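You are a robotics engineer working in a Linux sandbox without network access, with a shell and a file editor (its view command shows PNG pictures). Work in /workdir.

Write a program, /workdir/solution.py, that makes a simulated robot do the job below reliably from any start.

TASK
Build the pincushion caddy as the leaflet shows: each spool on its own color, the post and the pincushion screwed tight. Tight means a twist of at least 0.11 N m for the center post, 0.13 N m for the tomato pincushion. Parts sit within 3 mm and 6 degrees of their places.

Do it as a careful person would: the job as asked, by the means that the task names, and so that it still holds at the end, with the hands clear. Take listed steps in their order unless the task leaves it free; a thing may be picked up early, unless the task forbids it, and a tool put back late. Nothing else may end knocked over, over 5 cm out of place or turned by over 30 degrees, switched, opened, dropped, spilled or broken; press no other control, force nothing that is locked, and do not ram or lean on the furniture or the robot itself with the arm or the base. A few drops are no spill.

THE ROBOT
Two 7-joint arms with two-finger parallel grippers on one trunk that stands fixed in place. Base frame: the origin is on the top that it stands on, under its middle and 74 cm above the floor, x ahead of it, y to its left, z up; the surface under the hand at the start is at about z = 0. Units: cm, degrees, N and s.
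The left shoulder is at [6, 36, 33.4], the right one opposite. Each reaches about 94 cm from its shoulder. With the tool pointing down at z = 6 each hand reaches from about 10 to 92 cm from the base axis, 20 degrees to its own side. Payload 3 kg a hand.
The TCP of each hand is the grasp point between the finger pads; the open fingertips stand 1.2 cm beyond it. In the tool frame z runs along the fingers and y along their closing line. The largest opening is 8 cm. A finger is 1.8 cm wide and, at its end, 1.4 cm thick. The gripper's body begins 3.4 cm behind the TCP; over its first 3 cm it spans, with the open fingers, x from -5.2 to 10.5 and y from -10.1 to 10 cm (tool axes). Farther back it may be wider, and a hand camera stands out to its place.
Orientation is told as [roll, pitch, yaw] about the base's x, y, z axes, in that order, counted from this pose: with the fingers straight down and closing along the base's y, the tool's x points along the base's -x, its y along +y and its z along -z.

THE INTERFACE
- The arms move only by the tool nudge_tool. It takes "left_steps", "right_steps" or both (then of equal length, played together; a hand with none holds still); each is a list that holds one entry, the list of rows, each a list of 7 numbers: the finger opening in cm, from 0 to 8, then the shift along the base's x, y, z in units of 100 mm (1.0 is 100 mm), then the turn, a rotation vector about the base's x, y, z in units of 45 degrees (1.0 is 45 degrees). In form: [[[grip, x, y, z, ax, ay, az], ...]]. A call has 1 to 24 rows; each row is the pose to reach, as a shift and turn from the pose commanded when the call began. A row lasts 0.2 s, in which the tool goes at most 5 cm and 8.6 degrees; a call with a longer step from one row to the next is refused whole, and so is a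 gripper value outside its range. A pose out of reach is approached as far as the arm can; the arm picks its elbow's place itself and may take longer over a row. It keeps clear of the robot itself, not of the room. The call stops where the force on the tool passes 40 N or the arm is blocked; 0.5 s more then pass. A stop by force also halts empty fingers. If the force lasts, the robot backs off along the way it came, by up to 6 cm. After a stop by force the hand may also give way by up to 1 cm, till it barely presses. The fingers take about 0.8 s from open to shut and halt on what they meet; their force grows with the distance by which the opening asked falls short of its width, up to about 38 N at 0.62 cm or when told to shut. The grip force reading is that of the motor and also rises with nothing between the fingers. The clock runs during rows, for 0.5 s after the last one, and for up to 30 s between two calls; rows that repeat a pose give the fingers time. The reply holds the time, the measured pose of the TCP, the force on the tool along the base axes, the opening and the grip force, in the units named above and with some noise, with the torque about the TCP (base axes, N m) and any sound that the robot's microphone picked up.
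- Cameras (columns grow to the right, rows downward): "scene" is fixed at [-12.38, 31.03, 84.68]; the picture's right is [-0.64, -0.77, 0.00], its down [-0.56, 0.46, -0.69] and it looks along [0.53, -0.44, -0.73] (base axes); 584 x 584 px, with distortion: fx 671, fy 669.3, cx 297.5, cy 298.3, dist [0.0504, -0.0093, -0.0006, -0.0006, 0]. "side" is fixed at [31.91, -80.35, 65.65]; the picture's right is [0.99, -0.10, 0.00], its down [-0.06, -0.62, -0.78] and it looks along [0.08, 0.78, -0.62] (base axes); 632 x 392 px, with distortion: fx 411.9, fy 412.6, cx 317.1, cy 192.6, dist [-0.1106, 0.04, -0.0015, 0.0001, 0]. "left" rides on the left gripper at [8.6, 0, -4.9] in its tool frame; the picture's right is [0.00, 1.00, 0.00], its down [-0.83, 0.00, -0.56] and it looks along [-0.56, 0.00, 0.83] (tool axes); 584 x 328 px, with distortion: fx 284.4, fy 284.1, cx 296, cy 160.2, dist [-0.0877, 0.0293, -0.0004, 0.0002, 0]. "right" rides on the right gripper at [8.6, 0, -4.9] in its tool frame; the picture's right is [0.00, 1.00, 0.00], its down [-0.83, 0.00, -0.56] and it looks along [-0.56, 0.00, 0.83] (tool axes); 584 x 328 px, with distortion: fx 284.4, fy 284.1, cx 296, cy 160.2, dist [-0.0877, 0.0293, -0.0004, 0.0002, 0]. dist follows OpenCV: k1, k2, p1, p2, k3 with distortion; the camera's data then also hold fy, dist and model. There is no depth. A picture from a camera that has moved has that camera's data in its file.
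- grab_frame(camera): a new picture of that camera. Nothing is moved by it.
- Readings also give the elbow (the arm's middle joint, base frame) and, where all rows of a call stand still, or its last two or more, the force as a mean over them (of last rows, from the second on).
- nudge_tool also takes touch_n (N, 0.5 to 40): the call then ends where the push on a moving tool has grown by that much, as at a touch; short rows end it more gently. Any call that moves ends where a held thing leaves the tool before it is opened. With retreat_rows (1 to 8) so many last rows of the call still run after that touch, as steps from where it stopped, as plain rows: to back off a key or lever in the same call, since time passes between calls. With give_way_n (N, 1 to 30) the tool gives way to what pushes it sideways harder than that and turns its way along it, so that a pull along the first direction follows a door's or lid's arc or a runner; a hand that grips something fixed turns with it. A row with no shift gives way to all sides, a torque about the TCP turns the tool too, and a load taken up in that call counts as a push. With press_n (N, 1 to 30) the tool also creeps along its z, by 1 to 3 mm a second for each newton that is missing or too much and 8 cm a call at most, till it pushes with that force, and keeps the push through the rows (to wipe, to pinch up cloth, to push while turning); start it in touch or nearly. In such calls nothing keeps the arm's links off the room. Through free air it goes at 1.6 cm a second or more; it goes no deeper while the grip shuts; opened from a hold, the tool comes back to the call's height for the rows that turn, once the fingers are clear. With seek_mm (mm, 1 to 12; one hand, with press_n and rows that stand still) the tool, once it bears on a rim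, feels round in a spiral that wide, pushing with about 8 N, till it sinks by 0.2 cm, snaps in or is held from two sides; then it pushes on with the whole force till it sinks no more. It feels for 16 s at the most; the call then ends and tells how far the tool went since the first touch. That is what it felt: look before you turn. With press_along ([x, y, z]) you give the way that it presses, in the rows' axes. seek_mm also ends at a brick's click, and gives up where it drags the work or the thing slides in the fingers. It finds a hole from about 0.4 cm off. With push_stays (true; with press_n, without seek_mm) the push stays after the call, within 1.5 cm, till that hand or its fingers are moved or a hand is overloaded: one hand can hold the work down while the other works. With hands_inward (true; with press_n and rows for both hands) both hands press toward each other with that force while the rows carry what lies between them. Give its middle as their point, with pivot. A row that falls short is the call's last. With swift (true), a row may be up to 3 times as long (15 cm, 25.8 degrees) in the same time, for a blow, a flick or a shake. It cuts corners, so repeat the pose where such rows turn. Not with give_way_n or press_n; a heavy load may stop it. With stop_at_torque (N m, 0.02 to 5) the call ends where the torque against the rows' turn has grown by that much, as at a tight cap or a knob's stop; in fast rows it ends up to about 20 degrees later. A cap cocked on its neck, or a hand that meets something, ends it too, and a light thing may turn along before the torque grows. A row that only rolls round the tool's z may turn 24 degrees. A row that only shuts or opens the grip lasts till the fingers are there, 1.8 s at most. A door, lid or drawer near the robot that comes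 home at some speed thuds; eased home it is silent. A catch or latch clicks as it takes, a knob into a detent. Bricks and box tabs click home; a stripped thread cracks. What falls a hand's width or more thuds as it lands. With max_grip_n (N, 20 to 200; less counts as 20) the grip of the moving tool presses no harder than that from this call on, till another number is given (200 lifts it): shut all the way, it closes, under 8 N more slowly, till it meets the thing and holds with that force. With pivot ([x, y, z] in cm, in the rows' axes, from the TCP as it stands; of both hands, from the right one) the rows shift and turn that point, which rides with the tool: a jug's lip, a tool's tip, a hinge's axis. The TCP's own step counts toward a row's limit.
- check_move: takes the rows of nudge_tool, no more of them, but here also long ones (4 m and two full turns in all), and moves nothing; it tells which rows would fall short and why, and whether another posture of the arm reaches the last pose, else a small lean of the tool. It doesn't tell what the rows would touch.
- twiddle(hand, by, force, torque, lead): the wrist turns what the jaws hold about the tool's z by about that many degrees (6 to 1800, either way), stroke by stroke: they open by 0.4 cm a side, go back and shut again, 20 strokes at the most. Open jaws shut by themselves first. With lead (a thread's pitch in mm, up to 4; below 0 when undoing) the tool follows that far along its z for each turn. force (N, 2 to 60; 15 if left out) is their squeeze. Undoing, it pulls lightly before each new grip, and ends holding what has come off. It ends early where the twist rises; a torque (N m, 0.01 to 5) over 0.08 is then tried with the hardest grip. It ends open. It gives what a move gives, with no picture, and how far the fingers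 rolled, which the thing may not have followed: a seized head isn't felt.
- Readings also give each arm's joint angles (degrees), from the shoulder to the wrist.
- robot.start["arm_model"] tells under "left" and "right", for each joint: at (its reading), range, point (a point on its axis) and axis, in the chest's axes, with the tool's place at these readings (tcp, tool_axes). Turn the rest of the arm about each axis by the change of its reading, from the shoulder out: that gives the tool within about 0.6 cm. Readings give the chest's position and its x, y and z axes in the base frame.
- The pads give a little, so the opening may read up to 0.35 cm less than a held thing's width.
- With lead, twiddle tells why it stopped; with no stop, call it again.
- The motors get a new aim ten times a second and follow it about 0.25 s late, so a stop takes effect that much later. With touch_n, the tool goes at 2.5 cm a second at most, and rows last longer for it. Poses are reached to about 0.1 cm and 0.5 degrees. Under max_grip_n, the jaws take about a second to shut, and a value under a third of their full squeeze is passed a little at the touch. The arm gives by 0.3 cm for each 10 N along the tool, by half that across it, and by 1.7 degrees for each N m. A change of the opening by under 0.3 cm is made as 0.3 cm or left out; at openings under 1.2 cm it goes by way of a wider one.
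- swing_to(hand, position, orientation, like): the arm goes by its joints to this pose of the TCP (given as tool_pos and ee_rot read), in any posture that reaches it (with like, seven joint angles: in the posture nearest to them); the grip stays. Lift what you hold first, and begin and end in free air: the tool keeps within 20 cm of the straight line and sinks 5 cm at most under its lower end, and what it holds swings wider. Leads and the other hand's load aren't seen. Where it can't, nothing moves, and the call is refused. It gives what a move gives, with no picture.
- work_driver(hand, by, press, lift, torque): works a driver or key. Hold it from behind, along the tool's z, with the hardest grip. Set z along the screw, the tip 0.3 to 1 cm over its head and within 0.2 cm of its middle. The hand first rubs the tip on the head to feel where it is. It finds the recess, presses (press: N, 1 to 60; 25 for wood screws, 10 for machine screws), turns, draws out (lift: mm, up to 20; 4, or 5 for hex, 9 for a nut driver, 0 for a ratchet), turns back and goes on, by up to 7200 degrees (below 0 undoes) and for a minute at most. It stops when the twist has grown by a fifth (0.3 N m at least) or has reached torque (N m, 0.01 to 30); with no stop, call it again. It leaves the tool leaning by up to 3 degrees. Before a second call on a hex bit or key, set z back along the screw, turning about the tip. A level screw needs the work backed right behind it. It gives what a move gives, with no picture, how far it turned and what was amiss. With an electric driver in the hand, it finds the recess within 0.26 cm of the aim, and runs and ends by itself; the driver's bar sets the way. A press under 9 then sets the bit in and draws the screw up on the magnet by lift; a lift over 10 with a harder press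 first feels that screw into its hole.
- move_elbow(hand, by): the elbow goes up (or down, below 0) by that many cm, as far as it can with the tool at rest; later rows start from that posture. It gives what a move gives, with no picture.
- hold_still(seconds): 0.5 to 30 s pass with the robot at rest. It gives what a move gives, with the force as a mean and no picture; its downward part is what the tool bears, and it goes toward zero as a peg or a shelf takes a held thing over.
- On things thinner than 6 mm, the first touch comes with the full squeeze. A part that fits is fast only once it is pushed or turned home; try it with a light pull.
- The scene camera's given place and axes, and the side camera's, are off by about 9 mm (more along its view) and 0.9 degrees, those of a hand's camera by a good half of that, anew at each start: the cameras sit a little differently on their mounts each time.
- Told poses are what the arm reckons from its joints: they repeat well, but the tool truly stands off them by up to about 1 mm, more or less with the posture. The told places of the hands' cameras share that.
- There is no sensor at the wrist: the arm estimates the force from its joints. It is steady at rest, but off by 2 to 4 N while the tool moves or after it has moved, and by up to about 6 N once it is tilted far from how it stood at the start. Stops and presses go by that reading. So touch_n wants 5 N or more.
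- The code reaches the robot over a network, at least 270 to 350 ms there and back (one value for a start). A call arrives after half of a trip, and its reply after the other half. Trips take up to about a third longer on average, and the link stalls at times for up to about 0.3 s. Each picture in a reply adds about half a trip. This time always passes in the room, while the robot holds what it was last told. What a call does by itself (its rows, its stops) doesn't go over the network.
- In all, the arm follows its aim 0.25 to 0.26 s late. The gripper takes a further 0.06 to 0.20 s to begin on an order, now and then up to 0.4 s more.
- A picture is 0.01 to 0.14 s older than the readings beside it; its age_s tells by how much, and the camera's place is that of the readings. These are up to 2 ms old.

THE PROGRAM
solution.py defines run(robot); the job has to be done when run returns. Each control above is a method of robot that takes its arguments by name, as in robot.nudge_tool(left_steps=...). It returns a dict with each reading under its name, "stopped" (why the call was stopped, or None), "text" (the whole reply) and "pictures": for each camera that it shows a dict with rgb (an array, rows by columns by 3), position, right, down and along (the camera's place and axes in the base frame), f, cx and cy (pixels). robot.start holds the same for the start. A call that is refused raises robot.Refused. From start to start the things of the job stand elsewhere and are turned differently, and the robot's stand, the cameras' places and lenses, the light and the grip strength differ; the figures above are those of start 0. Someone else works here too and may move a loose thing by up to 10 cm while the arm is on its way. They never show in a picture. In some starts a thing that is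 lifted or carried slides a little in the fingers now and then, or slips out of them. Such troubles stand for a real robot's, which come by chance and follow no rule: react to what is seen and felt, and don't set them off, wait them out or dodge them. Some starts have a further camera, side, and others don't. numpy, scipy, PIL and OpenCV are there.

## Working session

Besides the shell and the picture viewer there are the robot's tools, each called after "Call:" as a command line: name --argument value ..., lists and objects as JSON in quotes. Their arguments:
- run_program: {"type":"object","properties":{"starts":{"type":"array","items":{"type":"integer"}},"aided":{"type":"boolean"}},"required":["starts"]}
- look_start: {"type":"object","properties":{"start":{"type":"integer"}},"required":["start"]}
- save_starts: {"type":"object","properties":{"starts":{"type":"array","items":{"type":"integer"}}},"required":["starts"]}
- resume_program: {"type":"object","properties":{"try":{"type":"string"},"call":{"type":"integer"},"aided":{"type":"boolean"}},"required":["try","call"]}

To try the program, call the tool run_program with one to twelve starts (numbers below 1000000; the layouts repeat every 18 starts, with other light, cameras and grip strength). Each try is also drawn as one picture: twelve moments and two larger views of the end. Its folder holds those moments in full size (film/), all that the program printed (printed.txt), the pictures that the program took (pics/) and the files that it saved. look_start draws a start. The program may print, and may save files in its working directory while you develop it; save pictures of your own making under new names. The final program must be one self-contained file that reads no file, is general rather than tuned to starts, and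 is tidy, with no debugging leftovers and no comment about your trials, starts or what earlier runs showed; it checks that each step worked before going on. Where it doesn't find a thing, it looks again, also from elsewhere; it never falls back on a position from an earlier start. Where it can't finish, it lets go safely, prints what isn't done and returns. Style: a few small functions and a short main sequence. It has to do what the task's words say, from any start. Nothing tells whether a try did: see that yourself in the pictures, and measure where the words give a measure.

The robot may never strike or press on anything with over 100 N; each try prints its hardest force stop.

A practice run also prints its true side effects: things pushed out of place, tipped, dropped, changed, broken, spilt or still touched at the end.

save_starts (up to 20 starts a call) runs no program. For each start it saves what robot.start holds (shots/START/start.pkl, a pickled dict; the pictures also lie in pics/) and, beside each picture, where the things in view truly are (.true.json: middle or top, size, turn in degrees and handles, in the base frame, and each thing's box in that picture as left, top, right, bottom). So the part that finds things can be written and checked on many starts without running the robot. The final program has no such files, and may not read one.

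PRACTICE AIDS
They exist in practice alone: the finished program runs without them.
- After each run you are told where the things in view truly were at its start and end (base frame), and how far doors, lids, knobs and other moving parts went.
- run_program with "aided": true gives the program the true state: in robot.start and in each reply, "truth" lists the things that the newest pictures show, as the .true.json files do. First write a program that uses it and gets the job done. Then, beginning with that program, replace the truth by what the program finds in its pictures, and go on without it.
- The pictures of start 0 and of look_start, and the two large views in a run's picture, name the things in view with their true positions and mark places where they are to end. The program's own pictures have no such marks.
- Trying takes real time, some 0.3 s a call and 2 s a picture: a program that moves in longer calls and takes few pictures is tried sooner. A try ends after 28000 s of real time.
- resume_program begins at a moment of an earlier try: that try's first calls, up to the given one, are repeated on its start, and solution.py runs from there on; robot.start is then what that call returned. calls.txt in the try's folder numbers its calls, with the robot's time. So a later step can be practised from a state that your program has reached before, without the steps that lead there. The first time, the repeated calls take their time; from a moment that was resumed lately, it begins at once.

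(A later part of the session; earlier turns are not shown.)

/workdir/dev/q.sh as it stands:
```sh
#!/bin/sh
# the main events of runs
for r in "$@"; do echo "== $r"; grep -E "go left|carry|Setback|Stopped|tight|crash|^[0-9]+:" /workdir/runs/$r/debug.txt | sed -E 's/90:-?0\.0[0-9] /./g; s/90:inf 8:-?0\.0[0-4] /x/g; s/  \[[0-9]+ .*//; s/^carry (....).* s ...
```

Call:
run_program --starts '[64,65,69,60]' --aided true

```text
start 64: the program ran to its end; ended at 1998 s after 853 calls; force stops 0; side effects: none; picture: runs/034_start64/film.png
truly, at the start (base frame, cm): silk spool middle [43.1, 22.6, 3.2], turned -137.0 degrees; silk spool middle [30.6, 23.2, 3.2], turned -9.0 degrees; silk spool middle [16.6, 24.3, 1.4], turned -89.0 degrees; silk spool middle [15.7, 4.9, 1.4], turned 112.0 degrees; petal plate middle [37.0, -23.0, 2.5], turned -90.0 degrees; center post middle [15.0, -24.3, 1.1], turned -92.0 degrees; tomato pincushion middle [20.8, -12.4, 2.4], turned -113.0 degrees; caddy leaflet middle [58.9, -7.7, 13.3], turned -90.0 degrees; caddy spool board middle [32.1, 15.4, 0.5], turned -90.0 degrees; caddy parts board middle [32.0, -23.5, 1.1], turned -90.0 degrees; caddy base middle [32.0, -4.0, 3.8], turned -90.0 degrees; caddy cutting mat middle [32.0, -4.0, 0.2], turned -90.0 degrees
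truly, at the end (base frame, cm): silk spool middle [29.1, -6.9, 3.8], turned -94.0 degrees; silk spool middle [34.9, -1.2, 3.8], turned 12.0 degrees; silk spool middle [34.8, -6.8, 3.8], turned 171.0 degrees; silk spool middle [29.3, -1.1, 3.8], turned -155.0 degrees; petal plate middle [32.1, -4.1, 6.6], turned -91.0 degrees; center post middle [32.1, -4.0, 4.9], turned -52.0 degrees; tomato pincushion middle [32.1, -4.0, 8.9], turned -162.0 degrees
Setback: shove [ 14.98 -24.28   1.09] tilt 90.0
Setback: shoved.
The center post is tight at 0.25 N m.
Setback: shove [16.71 24.27  1.5 ] tilt 90.0
Setback: no free way for the left arm.
Setback: shove [15.82  4.92  1.5 ] tilt 90.0
Setback: shoved.
Setback: shove [ 20.88 -12.35   2.46] tilt 41.8
Setback: shoved.
The pincushion is tight at 0.33 N m.
The caddy is built.
cpu 399 robot 1997.9

start 65: the program ran to its end; ended at 2139 s after 860 calls; force stops 0; side effects: none; picture: runs/034_start65/film.png
truly, at the start (base frame, cm): silk spool middle [33.5, 29.3, 3.2], turned -155.0 degrees; silk spool middle [18.7, 33.8, 1.4], turned -10.0 degrees; silk spool middle [32.6, 19.3, 3.2], turned 52.0 degrees; silk spool middle [25.1, 28.0, 3.2], turned 165.0 degrees; petal plate middle [27.0, -18.0, 2.5], turned -90.0 degrees; center post middle [38.4, -24.4, 1.1], turned 89.0 degrees; tomato pincushion middle [12.0, -18.1, 3.1], turned -131.0 degrees; caddy leaflet middle [49.6, 3.9, 13.3], turned -88.0 degrees; caddy parts board middle [22.0, -18.5, 1.1], turned -90.0 degrees; caddy spool board middle [22.0, 20.5, 0.5], turned -90.0 degrees
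truly, at the end (base frame, cm): silk spool middle [19.1, -1.7, 3.8], turned -75.0 degrees; silk spool middle [24.9, 3.8, 3.8], turned -49.0 degrees; silk spool middle [24.8, -1.8, 3.8], turned 177.0 degrees; silk spool middle [19.3, 3.9, 3.8], turned 37.0 degrees; petal plate middle [22.1, 1.0, 6.6], turned 89.0 degrees; center post middle [22.0, 1.0, 4.9], turned -143.0 degrees; tomato pincushion middle [22.0, 1.0, 8.9], turned 179.0 degrees; notebook middle [48.5, -68.0, 0.7], turned -96.0 degrees
Setback: shove [ 38.42 -24.4    1.09] tilt 90.0
Setback: shoved.
The center post is tight at 0.32 N m.
Setback: shove [18.76 33.76  1.5 ] tilt 90.0
Setback: shoved.
Setback: chaos at [22. -5. 17.].
Setback: dumped.
The pincushion is tight at 0.33 N m.
The caddy is built.
cpu 574 robot 2138.9

start 69: the program ran to its end; ended at 2272 s after 948 calls; force stops 0; side effects: none; picture: runs/034_start69/film.png
truly, at the start (base frame, cm): silk spool middle [40.8, 12.7, 3.2], turned 159.0 degrees; silk spool middle [20.8, 4.7, 1.7], turned 154.0 degrees; silk spool middle [21.6, 20.3, 3.2], turned 154.0 degrees; silk spool middle [29.0, 9.4, 3.2], turned 20.0 degrees; petal plate middle [37.0, -23.0, 2.5], turned -90.0 degrees; center post middle [14.0, -19.8, 1.1], turned -94.0 degrees; tomato pincushion middle [34.8, -32.7, 3.1], turned -169.0 degrees; caddy leaflet middle [59.5, -6.4, 13.3], turned -91.0 degrees; caddy parts board middle [32.0, -23.5, 1.1], turned -90.0 degrees; notebook middle [58.5, -73.0, 0.7], turned -96.0 degrees
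truly, at the end (base frame, cm): silk spool middle [29.1, -6.8, 3.8], turned 63.0 degrees; silk spool middle [34.9, -1.2, 3.8], turned -153.0 degrees; silk spool middle [34.8, -6.8, 3.8], turned 176.0 degrees; silk spool middle [29.2, -1.1, 3.8], turned 26.0 degrees; petal plate middle [32.0, -3.9, 6.6], turned -91.0 degrees; center post middle [32.0, -4.0, 4.9], turned -28.0 degrees; tomato pincushion middle [32.0, -4.0, 8.9], turned -152.0 degrees
Setback: shove [ 14.02 -19.81   1.09] tilt 90.0
Setback: shoved.
Setback: the center post isn't where it was.
Setback: the center post isn't where it was.
The center post is tight at 0.21 N m.
Setback: shove [20.91  4.79  1.79] tilt 90.0
Setback: shoved.
Setback: swing_to was refused: it found no way there; nothing moved.
Setback: swing_to was refused: it found no way there; nothing moved.
Setback: dumped.
The pincushion is tight at 0.33 N m.
The caddy is built.
cpu 631 robot 2271.8

start 60: the program ran to its end; ended at 1929 s after 834 calls; force stops 0; side effects: none; picture: runs/034_start60/film.png
truly, at the start (base frame, cm): silk spool middle [38.1, 31.9, 3.2], turned -136.0 degrees; silk spool middle [36.6, 13.1, 1.7], turned 178.0 degrees; silk spool middle [17.3, 24.0, 3.2], turned -144.0 degrees; silk spool middle [20.2, 38.4, 1.4], turned 4.0 degrees; petal plate middle [32.0, -13.0, 2.5], turned -90.0 degrees; center post middle [35.2, -4.4, 4.2], turned 104.0 degrees; tomato pincushion middle [12.8, -5.7, 2.3], turned -101.0 degrees; caddy leaflet middle [54.3, 9.4, 13.3], turned -84.0 degrees; caddy spool board middle [27.1, 25.9, 0.5], turned -90.0 degrees; caddy base middle [27.0, 6.0, 3.8], turned -90.0 degrees
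truly, at the end (base frame, cm): silk spool middle [24.3, 3.4, 3.8], turned -128.0 degrees; silk spool middle [30.0, 8.9, 3.8], turned 96.0 degrees; silk spool middle [30.0, 3.3, 3.8], turned -41.0 degrees; silk spool middle [24.3, 9.0, 3.8], turned -154.0 degrees; petal plate middle [27.1, 6.2, 6.6], turned 180.0 degrees; center post middle [27.1, 6.1, 4.9], turned 166.0 degrees; tomato pincushion middle [27.1, 6.1, 8.9], turned -137.0 degrees
The center post is tight at 0.20 N m.
Setback: shove [36.64 13.1   1.78] tilt 90.0
Setback: shoved.
Setback: shove [20.32 38.35  1.5 ] tilt 90.0
Setback: swing_to was refused: it found no way there; nothing moved.
Setback: chaos at [31. -7. 16.].
Setback: shove [12.85 -5.67  2.35] tilt 51.1
Setback: shoved.
The pincushion is tight at 0.28 N m.
The caddy is built.
cpu 443 robot 1928.7
```

```bash
cd /workdir && ls && ls dev && wc -l dev/[1-9]0_*.py && sh dev/q.sh 034_start64 034_start65 034_start69 034_start60
```

```text
__pycache__
build.sh
dev
pics
runs
shots
solution.py
start0
view
10_geometry.py
20_arm.py
30_shapes.py
40_vision.py
50_bench.py
60_work.py
90_debug.py
cal.pkl
cal13.pkl
camlib.py
collect.py
cols.pkl
crop.py
ed.py
exp2.py
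exp3.py
exp4.py
exp5.py
exp6.py
exp7.py
exp8.py
exp_common.py
explib.py
explore1.py
maps
model8.py
mont.py
p.sh
q.sh
t_board.py
t_cal1.py
t_col1.py
t_col2.py
t_col3.py
t_ev.py
t_find1.py
t_fing.py
t_fit.py
t_geo.py
t_geo2.py
t_geo3.py
t_geo4.py
t_geo5.py
t_geo6.py
t_geolib.py
t_leaf.py
t_lib.py
t_mc.py
t_mc2.py
t_mcshow.py
t_off.py
t_plan.py
t_reach.py
t_show.py
t_spheres.py
t_tom.py
t_top.py
t_truth.py
t_x.py
   73 dev/10_geometry.py
  218 dev/20_arm.py
  217 dev/30_shapes.py
  214 dev/40_vision.py
  221 dev/50_bench.py
  361 dev/60_work.py
  119 dev/90_debug.py
 1423 total
== 034_start64
Setback: shove [ 14.98 -24.28   1.09] tilt 90.0      go left 7.09 at [ 15.17 -21.28   2.31] F [ 0.8  0.4 -1.5] q [  45.   44.   34.  115.  -44.   34. -150.]  Setback: shoved. cent_l14(6.4,90) cent_r1(5.5,0) cent>r0 ............x...90:inf 8:0.08 8:0.09 8:0.03 90:0.11 8:0.10 8:0.07 8:0.04 90:inf 8:0.08 8:0.04 xx90:inf 8:0.06   purp>r0 Setback: shove [16.71 24.27  1.5 ] tilt 90.0 Setback: no free way for the left arm. yell_r1(4.8,0) yell>r0 pink>r0 Setback: shove [15.82  4.92  1.5 ] tilt 90.0 True Setback: shoved. blue_l1(5.0,0) blue>l0 peta>l1 Setback: shove [ 20.88 -12.35   2.46] tilt 41.8 True Setback: shoved. pinc_l3(3.0,50) pinc>r0 ...90:0.10 8:0.02 ..........90:-0.13 ........90:0.14 8:0.17 8:0.29 8:0.54   
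== 034_start65
Setback: shove [ 38.42 -24.4    1.09] tilt 90.0 True Setback: shoved. cent_r3(5.2,0) cent>l0 ............x...90:inf 8:0.33 8:0.38   Setback: shove [18.76 33.76  1.5 ] tilt 90.0      go left 34.13 at [21.32 45.31 35.93] F [-0.4 -0.6 -1.3] q [-48. -95.  12. 174.  14.  88.  61.]  Setback: shoved. blue_r0(0.9,0) purp_l31(8.0,90) purp_r3(3.6,0) purp>l0 yell>r0 pink>r0 blue>r0 peta>l1 Setback: chaos at [22. -5. 17.]. peta>l1 carry pincushion dump left grip 4 cost 2.2 to [20.95 14.45  8.28] tilt 112.0 Setback: dumped. pinc_l7(7.1,86) pinc_r1(4.8,0) pinc>r0 .........90:0.10 8:-0.02 .....90:-0.10 .90:0.10 8:-0.01 .....90:0.18 8:0.34 8:0.48   
== 034_start69
Setback: shove [ 14.02 -19.81   1.09] tilt 90.0 True Setback: shoved. cent_l7(5.2,90) cent_l3(3.9,0) Setback: the center post isn't where it was. cent>l0 Setback: the center post isn't where it was. cent_l6(4.5,90) cent_l1(4.9,0) cent>r0 ...............x90:inf 8:0.18 8:0.21   Setback: shove [20.91  4.79  1.79] tilt 90.0      go left 5.03 at [22.56  7.    2.65] F [ 2.2  0.5 -1.3] q [ 37.  18.  21. 152. -27.  32.   4.] stopped in row 2 (left han Setback: shoved. purp_l3(9.4,0) Setback: swing_to was refused: it found no way there; nothing moved. purp_l3(9.4,0) Setback: swing_to was refused: it found no way there; nothing moved. purp_r6(4.0,90) purp_r3(3.8,0) purp>r0 yell>r0 pink>r0 blue>r0 peta>l1 carry pincushion dump right grip 4 cost 1.8 to [ 30.99 -17.46   8.27] tilt 112.0 Setback: dumped. pinc_r7(6.6,86) pinc_l1(4.4,0) pinc>l0 ..................8:-0.03 ......8:0.18 8:0.33 8:0.49   
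== 034_start60
cent>r0 ..........90:-0.13 ....90:inf 8:0.15 8:0.15 8:0.11 90:inf 8:0.14   Setback: shove [36.64 13.1   1.78] tilt 90.0 True Setback: shoved. purp_l3(5.1,0) purp>l0 yell_r3(2.6,0) yell>l0 pink>r0 Setback: shove [20.32 38.35  1.5 ] tilt 90.0 Setback: swing_to was refused: it found no way there; nothing moved. blue_r6(4.8,90) blue_r3(3.4,0) blue>r0 peta>r1 Setback: chaos at [31. -7. 16.]. peta>r1 Setback: shove [12.85 -5.67  2.35] tilt 51.1 True Setback: shoved. pinc_l5(5.0,50) pinc>l0 .x..........90:-0.15 x.x.........90:inf 8:0.20 8:0.26 8:0.41   
```

```bash
cd /workdir && cat dev/10_geometry.py dev/20_arm.py
```

```text
import contextlib
import copy
import itertools

import cv2
import numpy as np
from numpy.linalg import inv, norm
from scipy.ndimage import gaussian_filter
from scipy.optimize import linear_sum_assignment
from scipy.sparse.csgraph import dijkstra
from scipy.spatial.distance import cdist
from scipy.spatial.transform import Rotation

RANDOM = np.random.default_rng(0)


class Setback(Exception):
    """A step did not work out; it may be tried again after a fresh look."""


class NoWay(Setback):
    """A move can't be made from here; nothing was touched."""


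# ---------------------------------------------------------------- frames (4 x 4, cm and degrees)

def frame(place=(0, 0, 0), yaw=0.0, pitch=0.0, roll=0.0):
    T = np.eye(4)
    T[:3, :3] = Rotation.from_euler("xyz", [roll, pitch, yaw], degrees=True).as_matrix()
    T[:3, 3] = place
    return T


def along_z(length):
    return frame((0, 0, length))


def screw_step(v):
    """The frames of shifts v[..., :3] and rotation vectors v[..., 3:6] (radians)."""
    T = np.tile(np.eye(4), v.shape[:-1] + (1, 1))
    T[..., :3, 3], T[..., :3, :3] = v[..., :3], Rotation.from_rotvec(v[..., 3:6]).as_matrix()
    return T


def apply(T, points):
    return np.asarray(points, float) @ np.swapaxes(T[..., :3, :3], -1, -2) + T[..., None, :3, 3]


def tilt_of(T):
    return np.degrees(np.arccos(np.clip(T[2, 2], -1, 1)))


def raised(T, height):
    return along_z(height) @ T


def aligned(T, axis):
    """The frame, turned about its origin so that its z runs along the axis."""
    turned = T.copy()
    turned[:3, :3] = Rotation.align_vectors([axis], [T[:3, 2]])[0].as_matrix() @ T[:3, :3]
    return turned


def distance(points, T, half):
    """Signed distance to a box (three half sizes) or a cylinder (radius, half height) about T."""
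    local = (points - T[:3, 3]) @ T[:3, :3]
    if len(half) == 2:
        local = np.stack([np.hypot(local[..., 0], local[..., 1]), local[..., 2]], -1)
    over = np.abs(local) - half
    return norm(np.maximum(over, 0), axis=-1) + np.minimum(over.max(-1), 0)


UP, DOWN = np.array([0, 0, 1.0]), frame(pitch=180)


# ---------------------------------------------------------------- the arms

# Spheres (x, y, z, radius) that fill the hand, in the tool frame.
HAND = np.array(
    [(0, y, -6.2, 2.6) for y in np.linspace(-7.6, 7.6, 7)]
    + [(x, y, -4.7, 1.2) for x in (-0.8, 0.8) for y in (-9, 9)]
    + [(0, y, -9, 3.2) for y in (-6, -2, 2, 6)]
    + [(-4.4, y, z, 1.2) for y in (-1, 1) for z in (-5.4, -7.8)]
    + [(9.35, 0, -6.7, 2.2), (5, 0, -8.4, 1.3), (0, -6, -13.5, 3.5), (0, 6, -13.5, 3.5)]
    + [(0, 0, z, 5.0) for z in (-14, -19, -24)])
# One finger, with y counted from its pad.
FINGER = np.array([(x, 0.75, z, 0.6) for x in (-0.35, 0.35) for z in (0.55, -0.5)] + [(0, 1.7, -2.5, 1.0)])
# The mast between the arms, its foot, and the pillars of the arms with the room that the robot keeps from them.
STAND = [(frame((0, 0, 4)), (5.5, 4)), (frame((-1.5, 0, 9)), (10, 3.5, 1.5)),
         (frame((-6, 0, 50), pitch=-9), (3, 42))] + [
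    solid for y in (-36, 36) for solid in ((frame((6, y, 0)), (10.8, 15.5)), (frame((6, y, 20)), (7.5, 20)),
                                           (frame((-2, y, 4)), (10, 12, 6)))]
READY = np.radians([0, -30, 0, 130, 0, 80, 0])
PARKED = np.radians([10, -40, -45, 133, -28, 65, -45])
JOINT_MARGIN = np.radians([10, 10, 10, 4, 10, 10, 10])
WRIST_CURL = np.radians(140)


def hand_spheres(tool, opening, load=None):
    """Spheres of the hand at the tool frames, with a held thing (a sphere in the tool frame)."""
    finger = FINGER + (0, opening / 2, 0, 0)
    local = np.vstack([HAND, finger, finger * (1, -1, 1, 1)] + ([] if load is None else [load]))
    middles = apply(tool, local[:, :3])
    return np.concatenate([middles, np.broadcast_to(local[:, 3:], middles.shape[:-1] + (1,))], -1)


def clearance(spheres, solids):
    """The least gap between each set of spheres and the solids or the table."""
    middles = spheres[..., :3]
    gap = middles[..., 2]
    for T, half in solids:
        gap = np.minimum(gap, distance(middles, T, half))
    return (gap - spheres[..., 3]).min(-1)


class Arm:
    """One arm: its readings, its kinematics and its moves."""

    def __init__(self, robot, side, readings):
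        self.robot, self.side, self.readings = robot, side, readings
        self.other, self.load, self.grip = None, None, 8.0
        picture = robot.start["pictures"][side]
        camera = frame(picture["position"])
        camera[:3, :3] = np.transpose([picture["right"], picture["down"], picture["along"]])
        self.mount, self.white = inv(self.tool) @ camera, None
        model = robot.start["arm_model"][side]
        chest = frame(robot.start["chest position"])
        chest[:3, :3] = np.transpose(robot.start["chest axes"])
        self.zero = np.radians(model["at"])
        self.low = np.radians(model["range"])[:, 0] + JOINT_MARGIN
        self.high = np.radians(model["range"])[:, 1] - JOINT_MARGIN
        self.high[5] = min(self.high[5], WRIST_CURL)
        self.points = apply(chest, model["point"])
        self.axes = model["axis"] @ chest[:3, :3].T
        self.axes /= norm(self.axes, axis=1, keepdims=True)
        self.twists = np.zeros((7, 4, 4))
        self.twists[:, :3, :3] = np.cross(np.eye(3), self.axes[:, None])
        self.twists[:, :3, 3] = np.cross(self.points, self.axes)
        self.zero_tool = frame(model["tcp"])
        self.zero_tool[:3, :3] = np.transpose(model["tool_axes"])
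        self.zero_tool = chest @ self.zero_tool

    def read(self, name):
        return np.array(self.readings[f"{self.side}_{name}"])

    @property
    def tool(self):
        return frame(self.read("tool_pos"), *self.read("ee_rot")[::-1]) @ DOWN

    @property
    def joints(self):
        return np.radians(self.read("joint angles"))

    def chain(self, q):
        """Tool frames, joint points and joint axes for rows of joint angles."""
        angle = (q - self.zero)[:, :, None, None]
        T = np.eye(4) + np.sin(angle) * self.twists + (1 - np.cos(angle)) * (self.twists @ self.twists)
        for j in range(1, 7):
            T[:, j] = T[:, j - 1] @ T[:, j]
        points = apply(T, self.points[:, None])[:, :, 0]
        return T[:, 6] @ self.zero_tool, points, (T[..., :3, :3] @ self.axes[..., None])[..., 0]

    def solve(self, tools, q, rounds):
        """Joint angles near q for the tool frames, and which of them get there."""
        for _ in range(rounds):
            at, points, axes = self.chain(q)
            turn = Rotation.from_matrix(tools[:, :3, :3] @ at[:, :3, :3].swapaxes(1, 2)).as_rotvec()
            miss = np.hstack([(tools[:, :3, 3] - at[:, :3, 3]) / 30, turn])
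            J = np.concatenate([np.cross(axes, at[:, None, :3, 3] - points) / 30, axes], 2)
            J[(q <= self.low) | (q >= self.high)] *= 0.3
            step = (J @ np.linalg.solve(J.swapaxes(1, 2) @ J + 1e-3 * np.eye(6), miss[..., None]))[..., 0]
            q = np.clip(q + step / np.maximum(1, 2 * np.abs(step).max(1, keepdims=True)), self.low, self.high)
        return q, norm(miss, axis=1) < 3e-3

    def links(self, q):
        """Tool frames and the spheres that fill the arm; the first four are at the shoulder."""
        tool, P, A = self.chain(q)
        shoulder, bend, elbow, wrist = P[:, 1], P[:, 2], P[:, 3], P[:, 4]
        forearm = A[:, 4] * np.sign(((wrist - elbow) * A[:, 4]).sum(1, keepdims=True))
        bar = A[:, 5] * (-1 if self.side == "left" else 1)
        spheres = [(shoulder + k * A[:, 1], 7.5) for k in (-6, 6)]
        spheres += [(shoulder + k * (bend - shoulder), 7.5) for k in (0.25, 0.5, 0.75)]
        spheres += [(elbow + k * A[:, 3], 7.5) for k in (-5.5, 5.5)]
        spheres += [(wrist - k * forearm, 7) for k in (22, 30)]
        spheres += [(wrist - k * forearm + 7.5 * bar, 5) for k in (7, 14)]
        spheres += [(wrist + k * bar, 6) for k in (-0.5, 7)]
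        return tool, np.stack([np.column_stack([c, np.full(len(q), r)]) for c, r in spheres], 1)

    def room(self, q, solids, opening, load, other_q):
        """The gap between the arm, in each posture, and the solids, the stand and the other arm."""
        tool, links = self.links(q)
        own = np.concatenate([links[:, 4:], hand_spheres(tool, opening, load)], 1)
        tool, links = self.other.links(other_q[None])
        other = np.vstack([links[0], hand_spheres(tool[0], self.other.grip)])
        between = cdist(own[..., :3].reshape(-1, 3), other[:, :3]) - other[:, 3]
        between = (between.min(1).reshape(len(q), -1) - own[..., 3]).min(1)
        return np.minimum(clearance(own, solids + STAND), between - 2)

    def postures(self, paths, solids, opening, seeds=8):
        """For each path of tool frames, the best posture at its beginning and that posture's cost."""
        paths = np.repeat(paths, seeds, 0)
        to = paths[:, -1, :3, 3] - 20 * paths[:, -1, :3, 2] - self.points[0]
        q = READY + RANDOM.normal(size=(len(paths), 7)) * np.radians([0, 10, 35, 10, 35, 20, 70])
        q[:, 0] = np.arctan2(to[:, 1], to[:, 0]) * self.axes[0, 2] - q[:, 2]
        q[::seeds] = self.joints
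        cost = np.zeros(len(paths))
        for k in range(paths.shape[1]):
            live = np.flatnonzero(np.isfinite(cost))
            if not len(live):
                break
            q[live], reached = self.solve(paths[live, -1 - k], q[live], 8 if k else 25)
            spare = np.minimum(q[live] - self.low, self.high - q[live])
            gap = self.room(q[live], solids, opening, None, PARKED)
            strain = np.exp(-spare / 0.15).sum(1) + np.exp(-np.maximum(gap, 0))
            strain += 0.1 * (q[live][:, [0, 2, 4]] ** 2).sum(1)
            cost[live] = np.where(reached & (gap > 0), np.maximum(cost[live], strain), np.inf)
        cost += 0.1 * norm(q - self.joints, axis=1)
        best = cost.reshape(-1, seeds).argmin(1) + np.arange(0, len(cost), seeds)
        return q[best], cost[best]

    def route(self, goal, solids):
        """Postures that lead to the goal by straight joint moves through free air."""
        def room(q):
            return self.room(q, solids, self.read("gripper_width"), self.load, self.other.joints)

        ends = np.array([self.joints, goal])
        need = np.minimum(room(ends) - 0.3, 2.5)
        mixed = RANDOM.dirichlet([0.6, 0.6, 0.5], 150) @ np.vstack([ends, READY])
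        mixed = np.clip(mixed + RANDOM.normal(size=mixed.shape) * 0.25, self.low, self.high)
        nodes = np.vstack([ends, mixed[room(mixed) > 4]])
        length = cdist(nodes, nodes) + 0.3
        for _ in range(300):
            before = dijkstra(length, indices=1, return_predecessors=True)[1]
            if before[0] < 0:
                break
            way = [0]
            while way[-1] != 1:
                way.append(before[way[-1]])
            for a, b in zip(way, way[1:]):
                q = np.linspace(nodes[a], nodes[b], int(length[a, b] * 25))
                least = np.minimum(need + 5 * cdist(q, ends), 2.5).min(1)
                if (room(q) < least).any():
                    length[a, b] = length[b, a] = np.inf
                    break
            else:
                return nodes[way]
        raise NoWay(f"no free way for the {self.side} arm")

    def call(self, control, **arguments):
        try:
            reply = getattr(self.robot, control)(**arguments)
        except self.robot.Refused as refusal:
            raise NoWay(f"{control} was refused: {refusal}")
        self.readings.update(reply)
        return reply

    def swing(self, goal, solids):
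        """Goes to a posture in short joint moves."""
        way = self.route(goal, solids)
        for a, b in zip(way, way[1:]):
            for q in np.linspace(a, b, int(np.abs(b - a).max() / 1.0) + 2)[1:]:
                tool = self.chain(q[None])[0][0]
                angles = Rotation.from_matrix((tool @ DOWN)[:3, :3]).as_euler("xyz", degrees=True)
                reply = self.call("swing_to", hand=self.side, position=tool[:3, 3].tolist(),
                                  orientation=angles.tolist(), like=np.degrees(q).tolist())
                if reply["stopped"]:
                    raise Setback(f"the {self.side} arm was stopped: {reply['stopped']}")

    def nudge(self, rows, **options):
        """Plays rows of a shift (cm) and a rotation vector (degrees) with the present grip."""
        steps = [[self.grip, *(np.divide(row, [10] * 3 + [45] * 3).tolist())] for row in rows]
        return self.call("nudge_tool", **{f"{self.side}_steps": [steps]}, **options)

    def go(self, goal, step=2.0, **options):
        """Moves the tool in a straight line; gives the distance that is left."""
        here = self.tool
        turn = Rotation.from_matrix(goal[:3, :3] @ here[:3, :3].T).as_rotvec(degrees=True)
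        move = np.r_[goal[:3, 3] - here[:3, 3], turn]
        count = min(24, int(max(norm(move[:3]) / step, norm(turn) / 6)) + 1)
        self.nudge(np.linspace(0 * move, move, count + 1)[1:], **options)
        return norm(goal[:3, 3] - self.tool[:3, 3])

    def fingers(self, opening, **options):
        self.grip = float(opening)
        self.nudge(np.zeros((2, 6)), **options)
        return float(self.read("gripper_width"))

    def still_holds(self):
        if self.load is not None and self.fingers(0) < 1:
            self.load = None
        return self.load is not None
```

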